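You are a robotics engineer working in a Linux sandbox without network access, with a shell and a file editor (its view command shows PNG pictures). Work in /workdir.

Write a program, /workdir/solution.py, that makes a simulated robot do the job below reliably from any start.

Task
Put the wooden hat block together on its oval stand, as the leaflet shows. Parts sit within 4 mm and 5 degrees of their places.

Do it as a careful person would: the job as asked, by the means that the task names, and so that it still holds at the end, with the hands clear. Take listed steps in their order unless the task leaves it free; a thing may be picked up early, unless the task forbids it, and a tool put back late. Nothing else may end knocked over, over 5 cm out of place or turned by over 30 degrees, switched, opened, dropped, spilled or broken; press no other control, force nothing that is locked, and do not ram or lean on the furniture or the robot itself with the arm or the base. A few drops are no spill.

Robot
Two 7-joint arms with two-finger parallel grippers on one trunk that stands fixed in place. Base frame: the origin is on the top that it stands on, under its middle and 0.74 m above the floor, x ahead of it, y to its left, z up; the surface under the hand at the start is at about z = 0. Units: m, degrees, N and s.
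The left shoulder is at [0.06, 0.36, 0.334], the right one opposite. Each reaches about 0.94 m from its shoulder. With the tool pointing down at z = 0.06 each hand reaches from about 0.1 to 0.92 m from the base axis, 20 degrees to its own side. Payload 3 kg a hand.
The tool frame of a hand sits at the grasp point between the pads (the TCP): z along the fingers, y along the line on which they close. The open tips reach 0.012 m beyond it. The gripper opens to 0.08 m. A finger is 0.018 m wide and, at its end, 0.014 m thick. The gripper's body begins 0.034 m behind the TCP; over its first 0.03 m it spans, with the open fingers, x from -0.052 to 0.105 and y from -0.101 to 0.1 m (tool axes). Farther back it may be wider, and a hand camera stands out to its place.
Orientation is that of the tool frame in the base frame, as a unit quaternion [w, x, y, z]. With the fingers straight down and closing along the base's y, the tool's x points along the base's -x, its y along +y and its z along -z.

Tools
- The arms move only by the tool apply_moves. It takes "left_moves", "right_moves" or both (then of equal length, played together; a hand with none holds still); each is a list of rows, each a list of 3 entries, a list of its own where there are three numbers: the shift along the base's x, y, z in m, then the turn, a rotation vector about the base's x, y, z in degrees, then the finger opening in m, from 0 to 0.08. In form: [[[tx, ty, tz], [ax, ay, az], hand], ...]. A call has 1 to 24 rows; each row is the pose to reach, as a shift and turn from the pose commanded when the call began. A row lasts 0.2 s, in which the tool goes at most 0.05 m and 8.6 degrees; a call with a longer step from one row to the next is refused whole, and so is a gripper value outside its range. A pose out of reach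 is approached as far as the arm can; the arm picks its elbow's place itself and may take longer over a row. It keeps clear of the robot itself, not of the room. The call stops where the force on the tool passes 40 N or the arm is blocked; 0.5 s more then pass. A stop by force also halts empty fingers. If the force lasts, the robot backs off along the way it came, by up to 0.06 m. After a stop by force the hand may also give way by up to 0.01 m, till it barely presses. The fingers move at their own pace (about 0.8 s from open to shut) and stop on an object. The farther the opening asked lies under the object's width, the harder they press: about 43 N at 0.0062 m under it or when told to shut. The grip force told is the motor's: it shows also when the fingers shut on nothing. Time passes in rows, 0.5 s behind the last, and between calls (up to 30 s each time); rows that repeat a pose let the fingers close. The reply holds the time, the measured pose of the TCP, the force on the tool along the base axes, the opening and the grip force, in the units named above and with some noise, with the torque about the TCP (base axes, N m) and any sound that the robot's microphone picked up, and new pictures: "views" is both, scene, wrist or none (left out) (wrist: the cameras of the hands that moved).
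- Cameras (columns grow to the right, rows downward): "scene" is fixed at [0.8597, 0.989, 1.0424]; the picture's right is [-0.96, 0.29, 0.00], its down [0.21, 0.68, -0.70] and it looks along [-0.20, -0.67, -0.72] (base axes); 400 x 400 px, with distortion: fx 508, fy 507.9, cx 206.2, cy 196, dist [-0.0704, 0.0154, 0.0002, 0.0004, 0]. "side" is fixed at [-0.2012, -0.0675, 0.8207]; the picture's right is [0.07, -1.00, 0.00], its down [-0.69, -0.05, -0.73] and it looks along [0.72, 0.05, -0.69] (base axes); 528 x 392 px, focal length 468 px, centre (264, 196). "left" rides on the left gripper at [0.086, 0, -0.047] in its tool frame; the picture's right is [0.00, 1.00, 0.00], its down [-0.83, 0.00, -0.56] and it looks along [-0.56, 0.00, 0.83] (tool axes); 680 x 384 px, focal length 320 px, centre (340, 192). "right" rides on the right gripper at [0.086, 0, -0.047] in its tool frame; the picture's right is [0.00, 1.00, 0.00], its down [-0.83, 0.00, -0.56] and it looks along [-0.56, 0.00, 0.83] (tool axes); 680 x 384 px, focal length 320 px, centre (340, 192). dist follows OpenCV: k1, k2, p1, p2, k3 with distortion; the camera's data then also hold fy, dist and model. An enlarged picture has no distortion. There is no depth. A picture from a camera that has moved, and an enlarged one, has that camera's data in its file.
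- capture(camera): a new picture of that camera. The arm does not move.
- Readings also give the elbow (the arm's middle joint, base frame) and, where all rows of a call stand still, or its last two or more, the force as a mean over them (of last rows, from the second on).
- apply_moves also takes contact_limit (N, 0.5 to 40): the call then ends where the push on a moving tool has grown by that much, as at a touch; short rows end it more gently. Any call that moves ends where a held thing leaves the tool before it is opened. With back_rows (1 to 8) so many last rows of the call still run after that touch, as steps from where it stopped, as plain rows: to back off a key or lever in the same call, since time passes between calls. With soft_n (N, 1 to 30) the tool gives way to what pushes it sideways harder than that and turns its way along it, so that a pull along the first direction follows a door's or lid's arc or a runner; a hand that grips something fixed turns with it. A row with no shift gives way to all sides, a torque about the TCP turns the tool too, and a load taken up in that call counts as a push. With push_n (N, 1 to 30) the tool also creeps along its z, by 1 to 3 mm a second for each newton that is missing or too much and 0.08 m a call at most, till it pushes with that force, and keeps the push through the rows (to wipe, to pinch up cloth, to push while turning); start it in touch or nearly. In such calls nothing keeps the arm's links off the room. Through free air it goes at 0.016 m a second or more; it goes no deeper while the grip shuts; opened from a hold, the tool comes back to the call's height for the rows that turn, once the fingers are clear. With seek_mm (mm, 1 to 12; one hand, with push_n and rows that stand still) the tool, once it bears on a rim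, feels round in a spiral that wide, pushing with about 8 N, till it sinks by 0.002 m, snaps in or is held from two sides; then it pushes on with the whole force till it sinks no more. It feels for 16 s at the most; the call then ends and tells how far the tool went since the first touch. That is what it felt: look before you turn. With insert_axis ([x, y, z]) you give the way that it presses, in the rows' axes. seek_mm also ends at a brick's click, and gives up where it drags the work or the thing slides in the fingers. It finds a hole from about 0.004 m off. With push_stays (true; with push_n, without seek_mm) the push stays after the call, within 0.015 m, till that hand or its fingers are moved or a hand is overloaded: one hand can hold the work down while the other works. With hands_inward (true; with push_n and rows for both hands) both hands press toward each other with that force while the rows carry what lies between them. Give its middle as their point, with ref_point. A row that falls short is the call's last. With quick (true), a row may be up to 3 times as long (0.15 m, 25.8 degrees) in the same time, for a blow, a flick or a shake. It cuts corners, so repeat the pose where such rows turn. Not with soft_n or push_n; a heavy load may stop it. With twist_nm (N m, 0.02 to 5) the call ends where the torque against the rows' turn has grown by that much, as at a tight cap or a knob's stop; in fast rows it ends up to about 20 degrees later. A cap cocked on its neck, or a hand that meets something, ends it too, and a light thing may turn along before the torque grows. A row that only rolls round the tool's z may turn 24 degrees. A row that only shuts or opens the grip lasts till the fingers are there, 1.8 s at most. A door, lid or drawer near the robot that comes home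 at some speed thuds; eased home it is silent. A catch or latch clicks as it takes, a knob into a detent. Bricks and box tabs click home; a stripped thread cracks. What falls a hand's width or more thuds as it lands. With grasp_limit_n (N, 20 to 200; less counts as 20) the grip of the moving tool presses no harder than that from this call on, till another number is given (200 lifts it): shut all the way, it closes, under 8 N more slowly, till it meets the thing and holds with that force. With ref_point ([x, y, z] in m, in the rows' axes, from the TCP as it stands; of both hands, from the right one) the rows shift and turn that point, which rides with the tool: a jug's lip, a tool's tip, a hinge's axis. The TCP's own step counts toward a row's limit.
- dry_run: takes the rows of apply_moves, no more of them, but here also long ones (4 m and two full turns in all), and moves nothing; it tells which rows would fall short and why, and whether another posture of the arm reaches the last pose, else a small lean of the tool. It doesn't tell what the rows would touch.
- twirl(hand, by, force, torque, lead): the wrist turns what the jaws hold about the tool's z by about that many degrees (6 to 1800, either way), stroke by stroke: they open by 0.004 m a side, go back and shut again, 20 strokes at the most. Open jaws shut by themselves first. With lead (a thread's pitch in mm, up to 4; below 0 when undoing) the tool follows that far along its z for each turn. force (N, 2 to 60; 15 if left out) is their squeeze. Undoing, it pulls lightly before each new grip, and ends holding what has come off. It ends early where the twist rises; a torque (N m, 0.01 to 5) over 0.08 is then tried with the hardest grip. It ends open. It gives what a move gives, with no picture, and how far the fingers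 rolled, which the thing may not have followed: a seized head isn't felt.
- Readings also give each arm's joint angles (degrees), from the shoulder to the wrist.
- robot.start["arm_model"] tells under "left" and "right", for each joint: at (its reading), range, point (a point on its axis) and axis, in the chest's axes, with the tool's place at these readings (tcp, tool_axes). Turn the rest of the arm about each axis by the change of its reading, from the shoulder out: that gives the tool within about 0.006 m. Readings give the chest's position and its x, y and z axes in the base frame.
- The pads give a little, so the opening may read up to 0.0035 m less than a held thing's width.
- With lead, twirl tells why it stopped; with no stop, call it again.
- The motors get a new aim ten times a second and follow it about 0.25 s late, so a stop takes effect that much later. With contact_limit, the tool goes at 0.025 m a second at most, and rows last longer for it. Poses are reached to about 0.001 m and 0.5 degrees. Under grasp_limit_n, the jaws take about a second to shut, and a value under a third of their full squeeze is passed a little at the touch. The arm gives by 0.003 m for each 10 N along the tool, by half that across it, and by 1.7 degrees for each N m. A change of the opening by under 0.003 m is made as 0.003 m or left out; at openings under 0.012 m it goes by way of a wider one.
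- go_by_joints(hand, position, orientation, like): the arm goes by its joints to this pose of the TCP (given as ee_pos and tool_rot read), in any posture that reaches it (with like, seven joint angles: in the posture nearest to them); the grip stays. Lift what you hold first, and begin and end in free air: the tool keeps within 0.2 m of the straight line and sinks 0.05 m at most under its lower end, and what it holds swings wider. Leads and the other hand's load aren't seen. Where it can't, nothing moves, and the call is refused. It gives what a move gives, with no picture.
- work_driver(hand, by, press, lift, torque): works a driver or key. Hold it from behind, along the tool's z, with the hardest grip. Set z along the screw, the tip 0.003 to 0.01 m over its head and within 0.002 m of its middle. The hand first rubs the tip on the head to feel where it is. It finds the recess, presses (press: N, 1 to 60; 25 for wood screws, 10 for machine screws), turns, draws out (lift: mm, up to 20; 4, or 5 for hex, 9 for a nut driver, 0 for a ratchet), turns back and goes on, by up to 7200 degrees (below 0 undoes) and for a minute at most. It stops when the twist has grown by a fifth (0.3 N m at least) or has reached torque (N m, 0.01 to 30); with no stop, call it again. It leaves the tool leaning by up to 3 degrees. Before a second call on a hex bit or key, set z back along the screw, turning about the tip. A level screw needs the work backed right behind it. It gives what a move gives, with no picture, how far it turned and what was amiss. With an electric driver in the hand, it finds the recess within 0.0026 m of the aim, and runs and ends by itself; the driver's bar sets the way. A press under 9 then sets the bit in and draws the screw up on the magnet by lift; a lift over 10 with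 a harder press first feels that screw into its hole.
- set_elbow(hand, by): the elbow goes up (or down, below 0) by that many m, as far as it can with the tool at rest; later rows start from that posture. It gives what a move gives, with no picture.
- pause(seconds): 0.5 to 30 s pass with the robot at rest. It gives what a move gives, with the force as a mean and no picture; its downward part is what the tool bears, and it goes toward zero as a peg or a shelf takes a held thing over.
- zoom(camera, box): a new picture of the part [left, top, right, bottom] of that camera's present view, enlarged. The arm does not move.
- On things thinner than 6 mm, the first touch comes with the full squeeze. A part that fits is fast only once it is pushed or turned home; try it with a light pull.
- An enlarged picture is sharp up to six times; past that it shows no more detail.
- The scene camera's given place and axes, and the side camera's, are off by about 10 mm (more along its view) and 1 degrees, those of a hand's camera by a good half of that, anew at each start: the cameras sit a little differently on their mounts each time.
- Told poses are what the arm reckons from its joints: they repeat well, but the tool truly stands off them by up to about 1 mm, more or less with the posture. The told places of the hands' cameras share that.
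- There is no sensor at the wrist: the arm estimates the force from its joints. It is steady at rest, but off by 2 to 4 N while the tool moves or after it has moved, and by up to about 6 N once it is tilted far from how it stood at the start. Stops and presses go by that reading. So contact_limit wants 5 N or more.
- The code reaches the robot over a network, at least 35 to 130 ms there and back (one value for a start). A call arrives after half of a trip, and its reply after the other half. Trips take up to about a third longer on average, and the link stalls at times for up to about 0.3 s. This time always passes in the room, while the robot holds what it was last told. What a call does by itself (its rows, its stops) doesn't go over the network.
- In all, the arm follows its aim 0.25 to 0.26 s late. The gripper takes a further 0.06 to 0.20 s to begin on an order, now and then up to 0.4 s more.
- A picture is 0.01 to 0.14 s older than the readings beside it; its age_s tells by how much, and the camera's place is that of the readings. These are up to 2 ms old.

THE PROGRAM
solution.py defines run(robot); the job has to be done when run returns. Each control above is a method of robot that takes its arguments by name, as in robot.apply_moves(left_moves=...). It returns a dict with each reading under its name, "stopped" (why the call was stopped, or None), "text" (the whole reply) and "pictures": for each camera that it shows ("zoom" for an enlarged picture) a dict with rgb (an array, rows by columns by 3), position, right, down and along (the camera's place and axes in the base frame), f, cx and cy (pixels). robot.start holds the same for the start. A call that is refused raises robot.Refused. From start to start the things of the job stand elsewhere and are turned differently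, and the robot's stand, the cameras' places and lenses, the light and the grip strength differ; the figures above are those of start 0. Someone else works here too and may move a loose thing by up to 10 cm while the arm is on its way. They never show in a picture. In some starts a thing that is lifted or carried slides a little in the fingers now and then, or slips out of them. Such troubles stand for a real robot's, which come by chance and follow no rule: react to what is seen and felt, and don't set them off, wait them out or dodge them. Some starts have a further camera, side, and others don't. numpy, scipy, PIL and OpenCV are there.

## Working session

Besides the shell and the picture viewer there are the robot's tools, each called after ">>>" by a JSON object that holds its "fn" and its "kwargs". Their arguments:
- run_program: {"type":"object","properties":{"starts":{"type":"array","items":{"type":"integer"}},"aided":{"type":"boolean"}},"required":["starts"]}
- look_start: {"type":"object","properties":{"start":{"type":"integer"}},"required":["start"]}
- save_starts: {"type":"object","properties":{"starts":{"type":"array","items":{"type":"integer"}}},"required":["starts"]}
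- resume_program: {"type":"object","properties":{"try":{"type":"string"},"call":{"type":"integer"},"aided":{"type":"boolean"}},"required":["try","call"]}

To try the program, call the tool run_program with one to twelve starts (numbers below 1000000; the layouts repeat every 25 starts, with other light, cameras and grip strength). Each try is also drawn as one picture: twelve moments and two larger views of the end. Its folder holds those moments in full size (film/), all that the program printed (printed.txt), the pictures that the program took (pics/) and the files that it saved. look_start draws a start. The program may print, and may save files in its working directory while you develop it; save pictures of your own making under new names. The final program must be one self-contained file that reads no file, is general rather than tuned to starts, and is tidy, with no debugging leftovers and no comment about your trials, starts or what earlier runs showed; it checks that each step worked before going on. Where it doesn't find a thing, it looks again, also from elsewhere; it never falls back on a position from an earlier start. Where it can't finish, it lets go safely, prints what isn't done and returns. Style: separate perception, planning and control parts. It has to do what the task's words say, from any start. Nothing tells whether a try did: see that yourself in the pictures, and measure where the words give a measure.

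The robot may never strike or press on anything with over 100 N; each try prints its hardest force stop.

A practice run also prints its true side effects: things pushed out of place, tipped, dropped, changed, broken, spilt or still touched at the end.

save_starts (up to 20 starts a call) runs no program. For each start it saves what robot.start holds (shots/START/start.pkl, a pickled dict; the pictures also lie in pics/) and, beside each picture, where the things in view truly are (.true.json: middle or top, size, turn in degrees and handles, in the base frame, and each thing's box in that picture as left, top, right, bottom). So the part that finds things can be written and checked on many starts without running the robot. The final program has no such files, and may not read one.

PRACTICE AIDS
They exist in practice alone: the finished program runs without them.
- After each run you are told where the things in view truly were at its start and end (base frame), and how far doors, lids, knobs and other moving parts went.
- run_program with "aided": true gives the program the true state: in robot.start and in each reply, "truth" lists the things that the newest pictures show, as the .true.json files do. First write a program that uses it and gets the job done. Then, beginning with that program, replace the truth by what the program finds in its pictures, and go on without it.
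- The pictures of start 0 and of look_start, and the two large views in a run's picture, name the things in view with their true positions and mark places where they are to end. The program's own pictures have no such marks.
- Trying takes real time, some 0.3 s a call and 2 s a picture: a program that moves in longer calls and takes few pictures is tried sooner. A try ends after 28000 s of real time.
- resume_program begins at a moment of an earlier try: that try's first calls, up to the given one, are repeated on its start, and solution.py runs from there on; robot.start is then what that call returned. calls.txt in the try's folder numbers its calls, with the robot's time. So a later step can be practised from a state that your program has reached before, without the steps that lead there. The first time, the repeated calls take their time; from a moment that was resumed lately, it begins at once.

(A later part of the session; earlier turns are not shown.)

View /workdir/runs/047_start59/film.png

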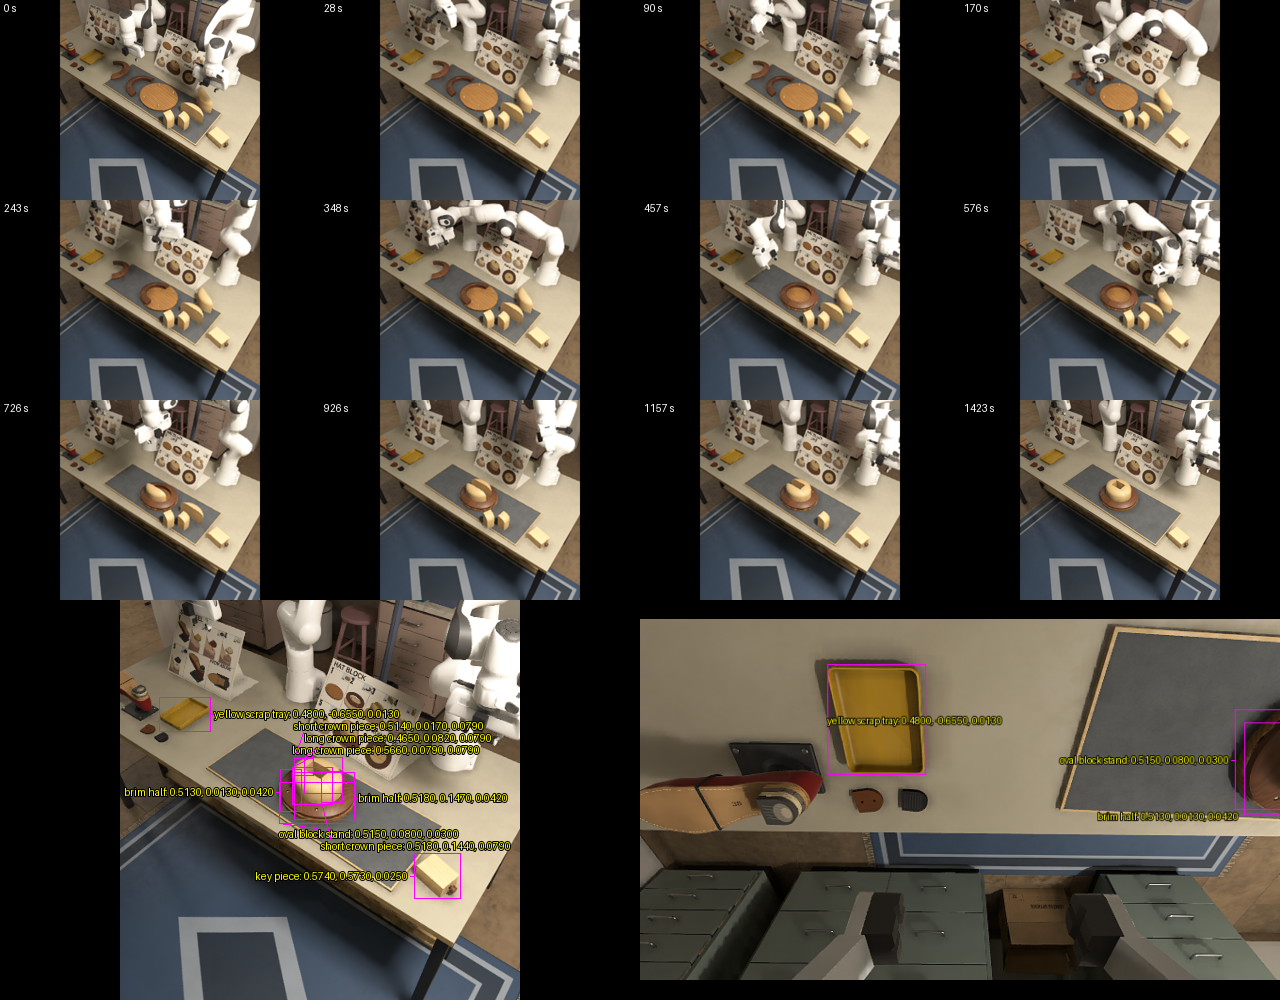

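```bash
cd /workdir && cat src/c_search.py; python dev/sum.py 047
```

```text
# ======================================================================================
# Perception: searching the table for the things, and keeping track of them
# ======================================================================================

def tints(view):
    """How yellow and how red each pixel is, whatever its brightness."""
    red, green, blue = np.log(view.rgb + 0.02).transpose(2, 0, 1)
    return np.dstack([(red + green) / 2 - blue, red - green])


def table_tint(views):
    """The commonest tint among the brighter pixels."""
    bright = np.vstack([tints(v)[(v.clear > 0) & (v.rgb[..., 1] > np.median(v.rgb[..., 1])) & (v.rgb[..., 0] < 0.97)]
                        for v in views])
    counts, edges = np.histogram(bright[:, 0], 60, (-0.15, 0.45))
    peak = edges[np.convolve(counts, np.ones(3), "same").argmax()] + 0.005
    return np.median(bright[np.abs(bright[:, 0] - peak) < 0.02], 0)


def colour_masks(view, table):
    yellow, red = (tints(view) - table).transpose(2, 0, 1)
    wood = ((yellow > 0.09) | (red > 0.12)) & (yellow < 0.72)
    dark = wood & (red > 0.7 * yellow)
    felt = (yellow < -0.07) & (yellow > -0.25)
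    board = cv2.morphologyEx(np.uint8(wood | felt), cv2.MORPH_CLOSE, np.ones((5, 5))) > 0
    return {"pale": wood & ~dark, "dark": dark, "wood": wood, "board": board, "table": ~wood & (yellow > -0.06),
            "unsure": wood | (view.rgb[..., 0] > 0.97)}


class Volume:
    """The space over the table, in cells, and the colours that the pictures show along the lines through them."""

    CELL = 0.006
    LOW = np.array([-0.1, -0.9, 0.002])
    COUNTS = (185, 300, 34)

    def __init__(self, views):
        self.views = views
        tables = {mount: table_tint([v for v in views if v.mount is mount]) for mount in {v.mount for v in views}}
        self.masks = [colour_masks(view, tables[view.mount]) for view in views]

    def seen_through(self, view, image):
        """For each cell, the value of the image's pixel that looks through it."""
        camera = inverse(view.pose)
        lens = np.c_[np.eye(3)[:, :2] * view.f, [*view.centre, 1]]
        layers, flags = [], cv2.INTER_NEAREST | cv2.WARP_INVERSE_MAP
        for level in range(self.COUNTS[2]):
            origin = apply(camera, self.LOW + level * self.CELL * Z)
            warp = lens @ np.c_[self.CELL * camera[:3, [1, 0]], origin]
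            layers.append(cv2.warpPerspective(image, warp, self.COUNTS[1::-1], flags=flags))
        return np.array(layers)

    def evidence(self, colour, known=()):
        """From -1 to 1: how well the pictures agree that a cell has the colour and isn't a known thing."""
        votes, seen = np.zeros((2, self.COUNTS[2], *self.COUNTS[:2]), np.int16)
        for view, masks in zip(self.views, self.masks):
            vote = np.int16(np.where(masks[colour], 1, np.where(masks["unsure"], 0, -4)) * view.clear)
            for thing in known:
                for solid in thing.shape.solids:
                    outline = cv2.convexHull(np.int32(view.project(apply(thing.pose, solid.corners)).round()))
                    cv2.fillConvexPoly(vote, outline, 0)
            vote = self.seen_through(view, vote)
            votes += vote
            seen += vote != 0
        return np.clip(votes / np.float32(seen + 1), -1, 1).transpose(1, 2, 0).copy()

    @cached_property
    def table_top(self):
        """Which columns of cells stand on the table."""
        bare = cv2.morphologyEx(np.uint8(self.evidence("table")[..., 0] > 0.3), cv2.MORPH_OPEN, np.ones((5, 5)))
        patches = [c for c in cv2.findContours(bare, cv2.RETR_EXTERNAL, cv2.CHAIN_APPROX_SIMPLE)[0]
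                   if cv2.contourArea(c) * self.CELL ** 2 > 0.01]
        if not patches:
            return np.ones(bare.shape, bool)
        return cv2.fillConvexPoly(0 * bare, cv2.convexHull(np.vstack(patches)), 1) > 0

    def table(self):
        """The space over and under the table."""
        outline = np.argwhere(self.table_top) * self.CELL + self.LOW[:2]
        return Solid(np.vstack([np.c_[outline, np.full(len(outline), z)] for z in (-1, 1)]))

    def index(self, points):
        return np.round(points / self.CELL).astype(int) @ [self.COUNTS[1] * self.COUNTS[2], self.COUNTS[2], 1]


class Pattern:
    """Points that have a thing's colour and points round it that haven't, and the ways it can rest.

    Colour alone can't tell a pose from its twins, which are turned about the vertical by so many degrees.
    """

    def __init__(self, shape, colour, downs=(-Z,), twins=(0,), yaws=range(0, 360, 10), points=None):
        self.shape, self.colour, self.twins, self.yaws = shape, colour, twins, yaws
        self.inside, self.outside = (p[::len(p) // 120 + 1] for p in points or self._filling(shape))
        self.anchor = self.inside[np.linalg.norm(self.inside - self.inside.mean(0), axis=1).argmin()]
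        rests = [turn(np.cross(down, -Z) if abs(down[2]) < 1 else X, angle_between(down, -Z)) for down in downs]
        self.rests = [shifted(rest, -apply(rest, shape.corners)[:, 2].min() * Z) for rest in rests]

    @staticmethod
    def _filling(shape):
        points = np.random.default_rng(0).uniform(shape.low - 0.02, shape.high + 0.02, (6000, 3))
        depth = shape.distance(points)
        return points[depth < -0.003], points[(depth > 0.006) & (depth < 0.016) & (points[:, 2] > 0)]

    def _matches(self, volume, evidence, rest):
        """Scores and poses of the best few places for the thing in one way of resting."""
        level = int(round((apply(rest, self.anchor)[2] - volume.LOW[2]) / volume.CELL))
        spots = np.argwhere((evidence[..., level] > 0.25) & volume.table_top)
        spots = spots[::len(spots) // 2500 + 1]
        spots = np.c_[spots, np.full(len(spots), level)] * volume.CELL
        poses = [turn(Z, yaw) @ rest for yaw in self.yaws]

        def mean(T, points):
            offsets = volume.index((points - self.anchor) @ T[:3, :3].T)
            return evidence.take(volume.index(spots)[:, None] + offsets, mode="clip").mean(1)

        scores = np.array([mean(T, self.inside) - 0.6 * mean(T, self.outside) for T in poses])
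        for _ in range(4 if len(spots) else 0):
            yaw, spot = np.unravel_index(scores.argmax(), scores.shape)
            shift = (spots[spot] + volume.LOW - apply(poses[yaw], self.anchor)) * [1, 1, 0]
            yield scores[yaw, spot], shifted(poses[yaw], shift)
            scores[:, np.linalg.norm(spots - spots[spot], axis=1) < 0.04] = -2

    def proposals(self, volume, evidence, floors, thorough):
        """Poses worth fitting: the best few, or the best of each way of resting at each likely place."""
        matches = [(score, i, T) for i, rest in enumerate(self.rests) for floor in floors
                   for score, T in self._matches(volume, evidence, shifted(rest, floor * Z)) if score > 0.2]
        places, chosen = [], {}
        for _, rest, T in sorted(matches, key=lambda match: -match[0]):
            middle = apply(T, self.inside.mean(0))
            near = [i for i, place in enumerate(places) if np.linalg.norm((middle - place)[:2]) < 0.04]
            places += [] if near else [middle]
            chosen.setdefault((near[0] if near else len(places) - 1, rest), (T, middle))
        kept = [match for (place, _), match in chosen.items() if place < 5] if thorough else list(chosen.values())[:5]
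        twins = range(0, 360, 45) if thorough and len(self.twins) > 2 else self.twins
        return [spun(T, middle, yaw) for T, middle in kept for yaw in twins]


def frame_points(a, b):
    """Points along an oblong at about the height of the board."""
    corners = closed(oblong(a, b, 0.009))
    return np.linspace(corners[:-1], corners[1:], 16).reshape(-1, 3)


PATTERNS = {pattern.shape: pattern for pattern in (
    Pattern(BOARD, "board", yaws=range(0, 180, 2), points=(frame_points(0.392, 0.137), frame_points(0.428, 0.173))),
    Pattern(LEAFLET, "wood", yaws=range(0, 360, 3),
            points=(np.vstack(printed_ovals(0.3) + printed_ovals(0.7)), np.vstack(printed_ovals(1.25)))),
    Pattern(STAND, "pale", yaws=range(0, 180, 10)),
    Pattern(BRIM, "dark", (-Z, Z)),
    Pattern(LONG, "pale", (-Z, Y, -Y), twins=(0, 180)),
    Pattern(SHORT, "pale", (-Z, Y, -Y, X, -X), twins=(0, 90, 180, 270)),
    Pattern(KEY, "pale", (-Z, X, Y), twins=(0, 90, 180, 270)))}


@dataclass
class Effort:
    """One round of the search: the heights that things may rest on, and how widely their edges are sought."""
    floors: list
    thorough: bool
    reaches: tuple


class Scene:
    """Where the things are believed to be, how the cameras sit on the hands, and how sure all that is."""

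    ANYHOW = spread(0.01, 8)
    FLAT = spread(0.01, 0.03, rise=0.0003, spin=8)
    RELEASED = spread(0.003, 3)
    SEATED = spread(0.001, 0.03, rise=0.0003, spin=1)
    SLIDING = spread(0.0003, 0, rise=0, spin=0.15)
    ROCKING = spread(0.0004, 0.3)
    VIEW_ERROR = spread(0.0004, 0.06)
    FLOORS = np.array([0.0, BOARD_TOP, BOARD_TOP + STAND_TOP])
    # Dark things, whose edges often don't show.
    FAINT = (BOARD, STAND, BRIM)
    CONVINCING = 0.68
    LIKELY = 0.42
    COARSE = (24, 24, 17, 12, 8, 5, 3)
    FINE = (8, 5, 3, 2)
    EFFORTS = (Effort([0.005], False, COARSE), Effort([0.005], True, COARSE),
               Effort([0.005], True, (48, 48, 34) + COARSE), Effort([0.026, 0.045], True, (34,) + COARSE))

    def __init__(self):
        self.mounts = {hand: Estimate(pose=np.eye(4)) for hand in HANDS}
        self.board, self.leaflet, self.stand = Estimate(BOARD), Estimate(LEAFLET), Estimate(STAND)
        self.parts = [Estimate(shape) for shape in LEAFLET_ORDER]
        self.things = [self.board, self.leaflet, self.stand] + self.parts
        self.slots = {e: 6 * i + np.arange(6) for i, e in enumerate(list(self.mounts.values()) + self.things)}
        self.doubt = block_diag(*[spread(0.006, 0.7)] * len(self.slots))
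        self.last_seen, self.table = {}, None

    def found(self):
        return [thing for thing in self.things if thing.pose is not None]

    def missing(self):
        return [thing for thing in self.things if thing.pose is None]

    def assume(self, thing, T, doubt, flat=False):
        """Forgets what was known of a thing's pose, and takes it to be T."""
        thing.pose, thing.flat = T, flat
        self.doubt[self.slots[thing]] = self.doubt[:, self.slots[thing]] = 0
        self.loosen(thing, doubt)

    def adopt(self, thing, guess):
        self.assume(thing, guess.pose, self.FLAT if guess.flat else self.ANYHOW, guess.flat)

    def loosen(self, thing, doubt):
        self.doubt[np.ix_(self.slots[thing], self.slots[thing])] += doubt

    def lose(self, thing):
        thing.pose, self.last_seen[thing] = None, thing.pose

    def was_on_side(self, side):
        """Whether a missing thing was last seen, or might have got to, on that side of the robot."""
        return any(thing not in self.last_seen or self.last_seen[thing][:3, 3] @ side > -0.1
                   for thing in self.missing())

    @staticmethod
    def in_hand(T, grasp, freedom=1):
        """The doubt about a held part's pose: it can slide and swing between the pads, and do little else."""
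        axes = (T @ grasp)[:3, :3]
        rates = block_diag(axes, axes)
        rates[:3, 3:] = np.cross(axes.T, -T[:3, :3] @ grasp[:3, 3]).T
        loose = freedom * np.r_[0.0025, 0.0005, 0.0025, np.radians([0.8, 3, 0.8])]
        return rates @ np.diag(loose ** 2) @ rates.T

    def correct(self, views, reaches, learn=True):
        """Fits the mounts and all found things to the views."""
        things = self.found()
        estimates = list(self.mounts.values()) + things
        where = np.concatenate([self.slots[e] for e in estimates])
        information = np.linalg.inv(block_diag(self.doubt[np.ix_(where, where)], *[self.VIEW_ERROR] * len(views)))
        known = adjust(estimates + [view.error for view in views], information, views, things, things, reaches)
        if learn:
            self.doubt[np.ix_(where, where)] = np.linalg.inv(known)[:len(where), :len(where)]

    # Keeping track

    def track(self, views, hold=None):
        """Follows the things in new views. One that isn't where it was is fitted anew, or else goes missing."""
        for thing in self.found():
            self.loosen(thing, self.SLIDING if thing.flat else self.ROCKING)
        self.correct(views, (5, 3, 1.5), learn=False)
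        for thing in self.found():
            count, share = support(views, thing, self.found())
            if hold and hold.part is thing:
                if share < (0.5 if thing.shape in self.FAINT and len(views) == 1 else 0.85):
                    self._refit_held(views, hold, share)
            elif count > (100 if thing.shape in self.FAINT else 40) and (share < 0.7 or not thing.flat):
                self._refit(views, thing, share)
        self.correct(views, (2, 1.2))

    def _refit(self, views, thing, share):
        last, thing.pose = thing.pose, None
        guesses = [guess for reaches in (self.COARSE, self.FINE)
                   for guess in self._guesses(views, thing.shape, last, reaches)]
        best = max(guesses, key=lambda guess: self._merit(views, guess))
        merit = self._merit(views, best)
        settles = best.flat and not thing.flat and gap_between(last, best.pose)[0] < 0.004
        thing.pose = last
        if merit > max(0.62, share + (-0.05 if settles else 0.12)):
            self.adopt(thing, best)
        elif share < (0.25 if thing.shape in self.FAINT else 0.36):
            self.lose(thing)

    def _refit_held(self, views, hold, share):
        part, last, tool = hold.part, hold.part.pose, hold.part.pose @ hold.grasp
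        starts = [last] + [shifted(spun(tool @ inverse(hold.planned.pose), tool[:3, 3], swing, tool[:3, 1]), -sunk * Z)
                           for swing in (0, -12, 12, -25, 25) for sunk in (0.002, 0.012)]
        part.pose = None
        guesses = [self._fitted(views, Estimate(part.shape, T), self.in_hand(T, hold.grasp, freedom), reaches)
                   for T in starts for freedom, reaches in ((5, self.COARSE), (2, self.FINE))]
        best = max(guesses, key=lambda guess: self._merit(views, guess))
        better = self._merit(views, best) > max(0.55, share + 0.04)
        part.pose = last
        if better:
            self.assume(part, best.pose, self.in_hand(best.pose, hold.grasp))

    # Searching

    def search(self, views, hints=()):
        """Finds the missing things: the board first, since it shows how the cameras sit. Hints are tried first."""
        hints = [Estimate(thing.shape, T) for thing, T in self.last_seen.items() if thing.pose is None] + list(hints)
        guesses = [guess for hint in hints for guess in self._guesses(views, hint.shape, hint.pose, self.FINE)]
        self._accept_best(views, guesses, self.CONVINCING)
        if self.board.pose is None:
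            guesses = self._candidates(Volume(views), [PATTERNS[BOARD]], self.EFFORTS[0])
            if not guesses:
                return
            self.adopt(self.board, max(guesses, key=lambda guess: self._merit(views, guess)))
            self.correct(views, self.COARSE, learn=False)
        volume = Volume(views) if self.missing() else None
        self.table = self.table or volume.table()
        for effort in self.EFFORTS:
            for shapes in ((STAND, BRIM), (LEAFLET,), (LONG,), (KEY, SHORT)):
                patterns = [PATTERNS[shape] for shape in shapes if shape in [thing.shape for thing in self.missing()]]
                needed = self.CONVINCING - 0.08 * (LEAFLET in shapes)
                self._accept_best(views, self._candidates(volume, patterns, effort), needed)
        self.correct(views, (5, 2))

    def search_block(self, views, load):
        """Seeks the stand as one thing with the parts that hide it, given their poses on it; tells if it was found."""
        members = {self.stand: np.eye(4), **load}
        block = Group([(thing.shape, T) for thing, T in members.items()])
        beliefs = {thing: thing.pose for thing in members if thing.pose is not None}
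        for thing in beliefs:
            self.lose(thing)
        guesses = self._guesses(views, block, self.last_seen[self.stand], self.COARSE)
        if max(self._merit(views, guess) for guess in guesses) < self.CONVINCING:
            pattern = Pattern(block, "wood", twins=range(0, 360, 30))
            guesses += self._candidates(Volume(views), [pattern], self.EFFORTS[0])
        best = max(guesses, key=lambda guess: self._merit(views, guess))
        if self._merit(views, best) < self.LIKELY:
            for thing, T in beliefs.items():
                thing.pose = T
            return False
        for thing, T in members.items():
            self.assume(thing, best.pose @ T, self.SEATED, flat=True)
        return True

    def _candidates(self, volume, patterns, effort):
        known = [thing for thing in self.found() if thing is not self.board]
        guesses = []
        for pattern in patterns:
            floors = [0.0] if pattern.shape in (BOARD, LEAFLET) else effort.floors
            for T in pattern.proposals(volume, volume.evidence(pattern.colour, known), floors, effort.thorough):
                guesses += self._guesses(volume.views, pattern.shape, T, effort.reaches)
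        return guesses

    def _fitted(self, views, guess, doubt, reaches):
        adjust([guess], np.linalg.inv(doubt), views, [guess], self.found(), reaches)
        return guess

    def _guesses(self, views, shape, T, reaches):
        """The shape, drawn from T to the pictures' edges; if about upright, also flat on each floor near it."""
        def flat_on(floor, start):
            return Estimate(shape, pose([*start[:2, 3], floor]) @ turn(Z, heading(start[:3, 0])), flat=True)

        if shape in (BOARD, LEAFLET):
            return [self._fitted(views, flat_on(0.0, T), self.FLAT, reaches)]
        free = self._fitted(views, Estimate(shape, T), self.ANYHOW, reaches)
        tilt, offsets = angle_between(free.pose[:3, 2], Z), np.abs(free.pose[2, 3] - self.FLOORS)
        flats = [self._fitted(views, flat_on(floor, free.pose), self.FLAT, self.FINE)
                 for floor in self.FLOORS[offsets < 0.007] if tilt < 8]
        return flats if tilt < 2 and offsets.min() < 0.0028 else [free] + flats

    def _merit(self, views, guess):
        """The share of a guess's edges that the pictures show; nothing where it runs into another thing."""
        points = apply(guess.pose, np.vstack([guess.shape.skin, guess.shape.core]))
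        depths = [thing.shape.distance(apply(inverse(thing.pose), points)).min() for thing in self.found()]
        if min(depths + [points[:, 2].min()]) < -0.005:
            return 0.0
        count, share = support(views, guess, self.found())
        return (share + 0.04 * guess.flat) * count / (count + 10)

    def _accept_best(self, views, guesses, needed):
        """Accepts guesses one by one, the best first, each judged among the things accepted before."""
        while True:
            wanted = {thing.shape: thing for thing in self.missing()}
            merits = {guess: self._merit(views, guess) for guess in guesses if guess.shape in wanted}
            if max(merits.values(), default=0) < needed:
                return
            best = max(merits, key=merits.get)
            guesses = [guess for guess, merit in merits.items() if merit > 0.4 and guess is not best]
            self.adopt(wanted[best.shape], best)
            self.correct(views, (12, 8, 5), learn=False)
047_start49  S Lbr Rbr# Llo Llo Lsh Lke>park Lsh Rke# 542s
047_start57  S Lbr Rbr# Rlo# Llo Lsh Lsh^ Lke 505s
047_start59  S[ke] S[ke] Lbr S[ke] S[ke] S[ke] S[ke] Lbr S[ke] S[ke] S[ke] S[ke] Rlo S[ke] S[ke]# S[ke] S[ke] Llo S[ke] S[ke] S[ke] S[ke] Lsh S[ke] S[ke] S[ke] S[ke] Lsh S[ke] S[ke] S[ke] S[ke] 2083s
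047_start60  S Lbr Rbr# Llo Rlo# Lsh#! S Rsh>park# Lsh#! S Rsh# Lsh#! S Lsh#! S Rsh#^# Lke 720s
047_start61  S Lbr Rbr# Llo Rlo# Lsh Lsh Lke 470s
047_start62  S Lbr Rbr#! S Rbr#! S Lbr! Lbr Llo Llo Lsh Lsh^^ Lke 602s
047_start63  S Rbr# Rbr# Rlo# Llo Lsh Lsh Lke 541s
047_start64  S Lbr Rbr# Llo Rlo# Lsh Lsh Lke 500s
```

```bash
cd /workdir && cat dev/tools.py dev/t19.py; cat src/b_models.py; head -20 runs/047_start59/log.txt | cut -c1-200
```

```text
import lib
from lib import *
import pickle,glob,json,time
from mont import mont
np.set_printoptions(precision=3,suppress=True,linewidth=160)
def load(path):
    D=pickle.load(open(path,'rb'))
    class R: start=D['start']
    body=Body(R); shots=[]; truth={}
    for i,(n,kw,r) in enumerate(D['log']):
        body.state={**body.state,**r}
        if n in('capture','zoom'):
            shots.append(dict(cam=kw['camera'],pic=r['pictures'][kw['camera'] if n=='capture' else 'zoom'],clouds=body.clouds('left')+body.clouds('right'),call=i+1,state=body.state))
    return D,shots
def truths(D):
    seen={}
    for r in [D['start']]+[r for _,_,r in D['log']]:
        t=r.get('truth') or []
        if isinstance(t,dict): t=t.get('things',[])
        for x in t: seen[(x['name'],tuple(x['centre']))]=x
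    return list(seen.values())
def from_truth(t):
    sh={'oval':STAND,'brim':BRIM,'long':LONG,'shor':SHORT,'key ':KEY,'hat ':BOARD,'leaf':getattr(lib,'LEAFLET',None)}.get(t['name'][:4])
    if not sh or (t['name'][:4]=='leaf' and t['centre'][1]<-.45): return None
    T=pose(t['centre'])@turn(Z,t['yaw'])
    if t['tilt']>60: T=T@turn(X,-90)
    return Estimate(sh,T@pose(-sh.middle))
def draw(v,things,S=1,reach=2):
    im=cv2.resize(np.uint8(np.clip(v.rgb*(0.6+0.4*v.clear[...,None]),0,1)*255),None,fx=S,fy=S,interpolation=cv2.INTER_CUBIC)
    for s in sight_all([v],things,things,reach):
        for u,m,w in zip(v.project(apply(s.thing.pose,s.points)),s.misses()/s.slack,s.weights):
            q=np.round((u+.5)*S-.5).astype(int); cv2.circle(im,(int(q[0]),int(q[1])),1,(0,255,0) if abs(m)<1 and w>.3 else (255,0,0) if w>.3 else (0,0,255),-1)
    return im
def looks(path):
    """(call, views, things) for each track of a logged run"""
    D,shots=load(path if path.endswith('.pkl') else f'../runs/{path}/rec.pkl'); out=[]
    for call,n,poses,mounts,errs in D['notes']:
        sh=[x for x in shots if x['call']<=call][-n:]; M={h:Estimate(pose=m) for h,m in zip(HANDS,mounts)}
        def mk(sh=sh,M=M,errs=errs):
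            vs=[View(x['pic'],M[x['cam']],x['clouds']) for x in sh]
            for v,e in zip(vs,errs): v.error.pose=e
            return vs
        out.append((call,mk,[Estimate(s,T) for s,T in zip((BOARD,LEAFLET,STAND)+LEAFLET_ORDER,poses) if T is not None]))
    return out
def job_at(run,call):
    """A Job in the state of a logged run after that call (scene of the last track before it)"""
    D=pickle.load(open(f'../runs/{run}/rec.pkl','rb'))
    class R: start=D['start']
    job=Job(R)
    for _,_,r in D['log'][:call]: job.body.state={**job.body.state,**r}
    c,n,poses,mounts,errs=[x for x in D['notes'] if x[0]<=call][-1]
    for t,T in zip(job.scene.things,poses): t.pose=T
    for m,T in zip(job.scene.mounts.values(),mounts): m.pose=T
    for h in HANDS:
        if 0.015<job.body.width(h) and job.body.state[h+'_finger_force']>15:
            T=job.body.tool(h); p=min([p for p in job.scene.parts if p.pose is not None],key=lambda p:p.shape.distance(apply(inverse(p.pose),T[:3,3][None]))[0])
            G=inverse(p.pose)@T; job.hold=Hold(h,p,G,min(GRASPS[p.shape],key=lambda g:np.linalg.norm(twist_between(g.pose,G)*[10,10,10,1,1,1])))
    return job
from tools import *
from PIL import Image
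import sys
ims=[]
for a in sys.argv[1:]:
    run,call=a.split(':'); Ls=looks(run); i=[k for k,l in enumerate(Ls) if l[0]>=int(call)][0]
    vs=Ls[i][1](); things=Ls[i][2]; things=things+[t for t in Ls[i-1][2] if not any(t.shape is u.shape and gap_between(t.pose,u.pose)[0]<.03 for u in things)]
    print(a,[(t.shape.name[:2],c,round(s,2)) for t in things for c,s in [support(vs,t,things)] if c>15])
    ims.append(draw(vs[0],things))
ims+=[0*ims[0]]*(len(ims)%2)
Image.fromarray(np.vstack([np.hstack(ims[i:i+2]) for i in range(0,len(ims),2)])).save('../v/m.png')


# ======================================================================================
# Models: the things of the job and the robot
# ======================================================================================

class Shape:
    """A rigid thing, as convex solids that block and hide, and as edges that can be seen.

    A loft is a stack of closed rings; a mark is a line on a face, with that face's normal.
    """

    def __init__(self, name, lofts, marks=(), rings_per_solid=None, marks_only=False):
        self.name = name
        edges = [] if marks_only else [self._loft_edges(np.array(loft, float)) for loft in lofts]
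        for line, normal in marks:
            edges.append((np.stack([line[:-1], line[1:]], 1), np.tile(normal, (len(line) - 1, 2, 1))))
        self.ends, self.normals = (np.concatenate(column) for column in zip(*edges))
        bend = (self.normals[:, 0] * self.normals[:, 1]).sum(1)
        self.sharp = bend < 0.6
        self.sharp[len(bend) - sum(len(line) - 1 for line, _ in marks):] = True
        self.solids = []
        for loft in lofts:
            step = rings_per_solid or len(loft)
            self.solids += [Solid(np.vstack(loft[i:i + step + 1])) for i in range(0, len(loft) - 1, step)]
        self._measure()

    def _measure(self):
        self.corners = np.vstack([solid.corners for solid in self.solids])
        self.core = np.array([solid.corners.mean(0) for solid in self.solids])
        self.low, self.high = self.corners.min(0), self.corners.max(0)
        self.middle = (self.low + self.high) / 2

    @staticmethod
    def _loft_edges(rings):
        beside = np.roll(rings, -1, 1)
        centres = rings.mean(1, keepdims=True)
        faces = unit(np.cross(beside[1:] - rings[:-1], rings[1:] - beside[:-1]))
        faces *= np.sign((faces * (rings[:-1] - centres[:-1])).sum())
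        caps = unit(np.cross(rings - centres, beside - centres).sum(1, keepdims=True))
        caps *= np.sign((caps[0] * (centres[1] - centres[0])).sum())
        layers = np.concatenate([np.broadcast_to(-caps[:1], rings[:1].shape), faces,
                                 np.broadcast_to(caps[-1:], rings[:1].shape)])
        ends = [np.stack([rings[:-1], rings[1:]], 2), np.stack([rings, beside], 2)]
        normals = [np.stack([faces, np.roll(faces, 1, 1)], 2), np.stack([layers[:-1], layers[1:]], 2)]
        return tuple(np.concatenate([a.reshape(-1, 2, 3) for a in pair]) for pair in (ends, normals))

    def distance(self, points):
        return np.min([solid.distance(points) for solid in self.solids], 0)

    def hides(self, eye, points, grow):
        hidden = np.zeros(len(points), bool)
        if passes_within(eye, points, self.middle, np.linalg.norm(self.high - self.middle)).any():
            for solid in self.solids:
                hidden |= solid.hides(eye, points, grow)
        return hidden

    @cached_property
    def skin(self):
        return thinned(np.vstack([solid.skin(0.01) for solid in self.solids]), 0.008)


class Group(Shape):
    """Shapes that are taken as one, each at its pose."""

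    def __init__(self, members):
        self.ends = np.concatenate([apply(T, shape.ends) for shape, T in members])
        self.normals = np.concatenate([shape.normals @ T[:3, :3].T for shape, T in members])
        self.sharp = np.concatenate([shape.sharp for shape, _ in members])
        self.solids = [Solid(apply(T, solid.corners)) for shape, T in members for solid in shape.solids]
        self._measure()


def arc(a, b, z, angles):
    return np.c_[a * np.cos(angles), b * np.sin(angles), np.full(len(angles), z)]


def oval(a, b, z, count):
    return arc(a, b, z, np.arange(count) * 2 * np.pi / count)


def oblong(a, b, z):
    return np.array([[a, b, z], [-a, b, z], [-a, -b, z], [a, -b, z]])


def closed(ring):
    return np.vstack([ring, ring[:1]])


BOARD_TOP = 0.011
STAND_TOP = 0.0158
PEG = np.array([0.0635, 0.0784, 0.0])
PEG_TOP = 0.0377
BRIM_TOP = 0.030
BRIM_INSIDE = (0.0906, 0.0757)
BRIM_OUTSIDE = (0.1326, 0.1176)
CROWN_TOP = 0.1037
SLOT = (0.036, 0.025)
KNOB_RADIUS = 0.011

# Where each part's origin, the middle of its foot, lies on the stand.
SEATS = {"brim half": np.array([0.066, 0, 0]), "long crown piece": np.array([0, 0.05, 0]),
         "short crown piece": np.array([0.063, 0, 0]), "key piece": np.zeros(3)}


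def crown_levels():
    """Half axes and height of the crown's oval, from its foot up over its shoulder."""
    shoulder = np.linspace(0, np.pi / 2, 8)
    return [(0.0899, 0.0748, 0.0)] + [(0.05 + 0.0399 * c, 0.0361 + 0.0387 * c, CROWN_TOP - 0.0336 * (1 - s))
                                      for c, s in zip(np.cos(shoulder), np.sin(shoulder))]


def long_shape():
    rings = [arc(a, b, z, np.pi / 2 + np.arccos(SLOT[1] / b) * np.linspace(-1, 1, 21)) for a, b, z in crown_levels()]
    return Shape("long crown piece", [np.array(rings) - SEATS["long crown piece"]])


def short_shape():
    rings = [np.vstack([[SLOT[0], -SLOT[1], z], arc(a, b, z, np.arcsin(SLOT[1] / b) * np.linspace(-1, 1, 9)),
                        [SLOT[0], SLOT[1], z]]) for a, b, z in crown_levels()]
    return Shape("short crown piece", [np.array(rings) - SEATS["short crown piece"]])


def key_shape():
    block = [oblong(SLOT[0] - 0.002, SLOT[1] - 0.002, 0), oblong(*SLOT, 0.005), oblong(*SLOT, CROWN_TOP)]
    knob = [oval(r, r, z, 20) for r, z in ((KNOB_RADIUS, 0.111), (KNOB_RADIUS, 0.122), (KNOB_RADIUS - 0.002, 0.124))]
    return Shape("key piece", [block, knob])


def brim_shape():
    (ia, ib), (oa, ob) = BRIM_INSIDE, BRIM_OUTSIDE
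    section = [(ia, ib, 0), (oa, ob, 0.0007), (oa, ob, 0.0116), (ia + 0.002, ib + 0.002, BRIM_TOP), (ia, ib, 0.028)]
    rings = np.stack([arc(*corner, np.linspace(-np.pi / 2, np.pi / 2, 49)) for corner in section], 1)
    holes = []
    for side in (-1, 1):
        normal = unit(Z + 0.46 * unit([0.48, 0.88 * side, 0]))
        rim = closed(oval(0.0044, 0.0044, 0, 12))
        rim[:, 2] = 0.0232 - rim @ normal / normal[2]
        holes.append((rim + PEG * [1, side, 1] - SEATS["brim half"], normal))
    return Shape("brim half", [rings - SEATS["brim half"]], holes, rings_per_solid=4)


def stand_shape():
    plate = [oval(0.1367, 0.1217, z, 72) for z in (0.0018, STAND_TOP)]
    peg = np.array([oval(r, r, z, 12) for r, z in ((0.004, STAND_TOP), (0.004, PEG_TOP - 0.004), (0.002, PEG_TOP))])
    return Shape("stand", [plate] + [peg + PEG * [i, j, 1] for i in (-1, 1) for j in (-1, 1)])


def board_shape():
    felt = closed(oblong(0.4044, 0.1494, BOARD_TOP))
    return Shape("board", [[oblong(0.41, 0.155, z) for z in (0, BOARD_TOP)]], [(felt, Z)], marks_only=True)


# The leaflet's leaning page, and the ovals printed on it: middle and half axes.
PAGE = pose((0.0955, 0, 0)) @ turn(Y, 63) @ turn(Z, 90)
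PRINTED_OVALS = ((0.1257, 0.0673, 0.058, 0.0528), (-0.0255, 0.063, 0.0685, 0.042), (-0.1506, 0.193, 0.0455, 0.0252))


def printed_ovals(scale=1.0):
    return [apply(PAGE, scale * oval(a, b, 0, 24) + [u, v, 0]) for u, v, a, b in PRINTED_OVALS]


def leaflet_shape():
    ends = [[(0.0955, y, 0), (-0.0393, y, 0.2646), (-0.042, y, 0.2646), (-0.0965, y, 0)] for y in (-0.21, 0.21)]
    plan, hat, stand = printed_ovals()
    lines = [closed(plan), closed(printed_ovals(0.625)[0]), hat[12:], closed(stand)]
    return Shape("leaflet", [ends], [(line, PAGE[:3, 2]) for line in lines], marks_only=True)


BOARD, STAND, LEAFLET = board_shape(), stand_shape(), leaflet_shape()
BRIM, LONG, SHORT, KEY = brim_shape(), long_shape(), short_shape(), key_shape()
LEAFLET_ORDER = (BRIM, BRIM, LONG, LONG, SHORT, SHORT, KEY)

HANDS = ("left", "right")
FULL_OPENING = 0.08
CAMERA_ON_TOOL = pose((0.086, 0, -0.047)) @ turn(Y, -34.25) @ turn(Z, 90)
MAST = Solid(box_corners((-0.1, -0.06, 0), (0.03, 0.06, 0.9)))


def other(hand):
    return HANDS[hand == "left"]


class Gripper:
    """The gripper's surface in the tool frame, as one cloud of points for each convex piece."""

    FINGER = Solid([(x * half, y, z) for x in (-1, 1) for half, thick, z in
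                    ((0.009, 0.0145, 0.012), (0.0105, 0.027, -0.021), (0.0105, 0.027, -0.034))
                    for y in (0, thick)]).skin(0.004)
    BODY = [Solid(corners).skin(0.009) for corners in (
        np.vstack([oblong(0.02, 0.1, -0.034), oblong(0.032, 0.103, -0.06), oblong(0.032, 0.103, -0.1)]),
        box_corners((-0.052, -0.02, -0.075), (-0.03, 0.02, -0.04)),
        box_corners((0.07, -0.016, -0.078), (0.115, 0.016, -0.036)),
        box_corners((0.03, -0.01, -0.1), (0.09, 0.01, -0.06)))]

    @classmethod
    def fingers(cls, opening):
        return [(cls.FINGER + opening / 2 * Y) * [1, side, 1] for side in (-1, 1)]

    @classmethod
    def points(cls, opening):
        return np.vstack(cls.fingers(opening) + cls.BODY)


class Chain:
    """The kinematics of one arm. Every method works on many postures at once."""

    EASY = np.array([0.0, -10.0, 0.0, 130.0, 0.0, 62.0, 0.0])
    # Plinth, upper arm, forearm, the bulge on the forearm's inner side, wrist and flange.
    RADII = np.array([0.09, 0.072, 0.08, 0.055, 0.065, 0.058])
    BALL = 1.12 * unit([p for p in itertools.product((-1, 0, 1), repeat=3) if any(p)])

    def __init__(self, model, chest):
        self.zero = np.array(model["at"])
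        self.low, self.high = np.array(model["range"]).T
        self.points = apply(chest, model["point"])
        self.axes = unit(model["axis"]) @ chest[:3, :3].T
        self.tool = chest @ pose(model["tcp"], Rotation.from_matrix(np.array(model["tool_axes"]).T).as_matrix())
        self.shoulder = self.points[0]

    def forward(self, q):
        """The joints' points and axes and the tool's pose."""
        angles = np.radians(np.atleast_2d(q) - self.zero)
        T = np.tile(np.eye(4), (len(angles), 1, 1))
        points, axes = np.empty((2, len(angles), 7, 3))
        for j, (point, axis) in enumerate(zip(self.points, self.axes)):
            points[:, j] = T[:, :3, :3] @ point + T[:, :3, 3]
            axes[:, j] = T[:, :3, :3] @ axis
            K = np.cross(np.eye(3), axis)
            a = angles[:, j, None, None]
            step = np.zeros_like(T)
            step[:, :3, :3] = np.eye(3) + np.sin(a) * K + (1 - np.cos(a)) * (K @ K)
            step[:, :3, 3] = point - step[:, :3, :3] @ point
            step[:, 3, 3] = 1
            T = T @ step
        return points, axes, T @ self.tool

    def links(self, q):
        """Both ends of each link, and the tool's pose."""
        points, axes, T = self.forward(q)
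        shoulder, upper, elbow, wrist = points[:, 0], points[:, 2], points[:, 3], points[:, 4]
        tcp, axis = T[:, :3, 3], T[:, :3, 2]
        back, outward = np.sign(self.shoulder[1]) * axes[:, 4:6].transpose(1, 0, 2)
        ends = [(shoulder * [1, 1, 0], shoulder), (shoulder, upper), (elbow + 0.13 * (upper - shoulder), wrist),
                (wrist + 0.11 * back - 0.075 * outward, wrist - 0.06 * outward),
                (wrist, tcp - 0.207 * axis), (tcp - 0.22 * axis, tcp - 0.14 * axis)]
        return np.array(ends).transpose(2, 0, 1, 3), T

    def balls(self, q):
        """Centres and radii of balls that cover the links, but for the shoulder, which stays where it is."""
        ends = self.links(q)[0][:, 1:]
        centres = np.linspace(ends[:, :, 0], ends[:, :, 1], 6, axis=2)
        return centres.reshape(len(ends), -1, 3)[:, 2:], np.repeat(self.RADII[1:], 6)[2:]

    def clouds(self, q, opening):
        """The arm with its gripper in one posture, as a cloud of points for each convex piece."""
        (ends,), (T,) = self.links(q)
        return ([(pair[:, None] + radius * self.BALL).reshape(-1, 3) for pair, radius in zip(ends, self.RADII)]
                + [apply(T, cloud) for cloud in Gripper.fingers(opening) + Gripper.BODY])

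    def follow(self, q, goals, rounds=12, ease=0.0):
        """Postures near q that reach the goals, and whether they do."""
        goals = np.reshape(goals, (-1, 4, 4))
        q = np.array(np.broadcast_to(q, (len(goals), 7)), float)
        for left in range(rounds, -1, -1):
            points, axes, T = self.forward(q)
            spin = Rotation.from_matrix(goals[:, :3, :3] @ T[:, :3, :3].transpose(0, 2, 1)).as_rotvec()
            error = np.c_[goals[:, :3, 3] - T[:, :3, 3], 0.3 * spin]
            if not left:
                return q, np.linalg.norm(error, axis=1) < 0.002
            J = np.concatenate([np.cross(axes, T[:, None, :3, 3] - points), 0.3 * axes], 2)
            pull = np.radians(self.EASY - q) * [0, 0.5, 1, 0, 0.3, 0, 0] * ease * (left > 3)
            error = error - np.einsum("nji,nj->ni", J, pull)
            step = pull + (J @ np.linalg.solve(J.transpose(0, 2, 1) @ J + 2e-4 * np.eye(6), error[..., None]))[..., 0]
            step /= np.maximum(1, np.abs(step).max(1, keepdims=True) / 0.5)
            q = np.clip(q + np.degrees(step), self.low + 2, self.high - 2)

    def postures(self, goals):
        """For each goal the easy, elbow-up posture, and whether it reaches."""
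        goals = np.reshape(goals, (-1, 4, 4))
        q = np.tile(self.EASY, (len(goals), 1))
        reach = goals[:, :3, 3] - 0.2 * goals[:, :3, 2] - self.shoulder
        ahead = self.forward(self.EASY)[2][0, :3, 3] - self.shoulder
        q[:, 0] = np.degrees(np.arctan2(reach[:, 1], reach[:, 0]) - np.arctan2(ahead[1], ahead[0])) * self.axes[0, 2]
        _, axes, T = self.forward(q)
        quats = Rotation.from_matrix(goals[:, :3, :3] @ T[:, :3, :3].transpose(0, 2, 1)).as_quat()
        roll = np.degrees(2 * np.arctan2((quats[:, :3] * axes[:, 6]).sum(1), quats[:, 3]))
        middle = (self.low[6] + self.high[6]) / 2
        q[:, 6] = (roll - middle + 180) % 360 - 180 + middle
        return self.follow(q, goals, rounds=22, ease=0.4)

    def strain(self, q):
        """Zero for postures well inside the joints' ranges, one at a limit or with the arm stretched out."""
        room = np.minimum(q - self.low - [0, 0, 0, 25, 0, 0, 0], self.high - q)
        return np.clip(1 - room / [30, 20, 30, 20, 30, 25, 35], 0, None).max(-1)
#1 swing l [0.4, 0.52, 0.42]
#2 swing r [0.4, -0.52, 0.42]
#3 swing l [0.49, 0.45, 0.47]
#5 swing l [0.45, 0.15, 0.47]
#7 swing l [0.54, 0.15, 0.49]
#9 swing l [0.54, 0.54, 0.46]
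#11 swing l [0.4, 0.52, 0.42]
#12 swing r [0.49, -0.45, 0.47]
#14 swing r [0.45, -0.15, 0.47]
#16 swing r [0.54, -0.15, 0.49]
#18 swing r [0.54, -0.54, 0.46]
#20 swing r [0.4, -0.52, 0.42]
search 8v 65s missing ['ke']
#21 swing l [0.39, 0.44, 0.51]
#23 swing l [0.64, 0.32, 0.47]
#25 swing l [0.56, 0.1, 0.51]
#27 swing l [0.5, 0.25, 0.52]
#29 swing l [0.4, 0.52, 0.42]
#30 swing r [0.39, -0.44, 0.51]
#32 swing r [0.64, -0.32, 0.47]
```

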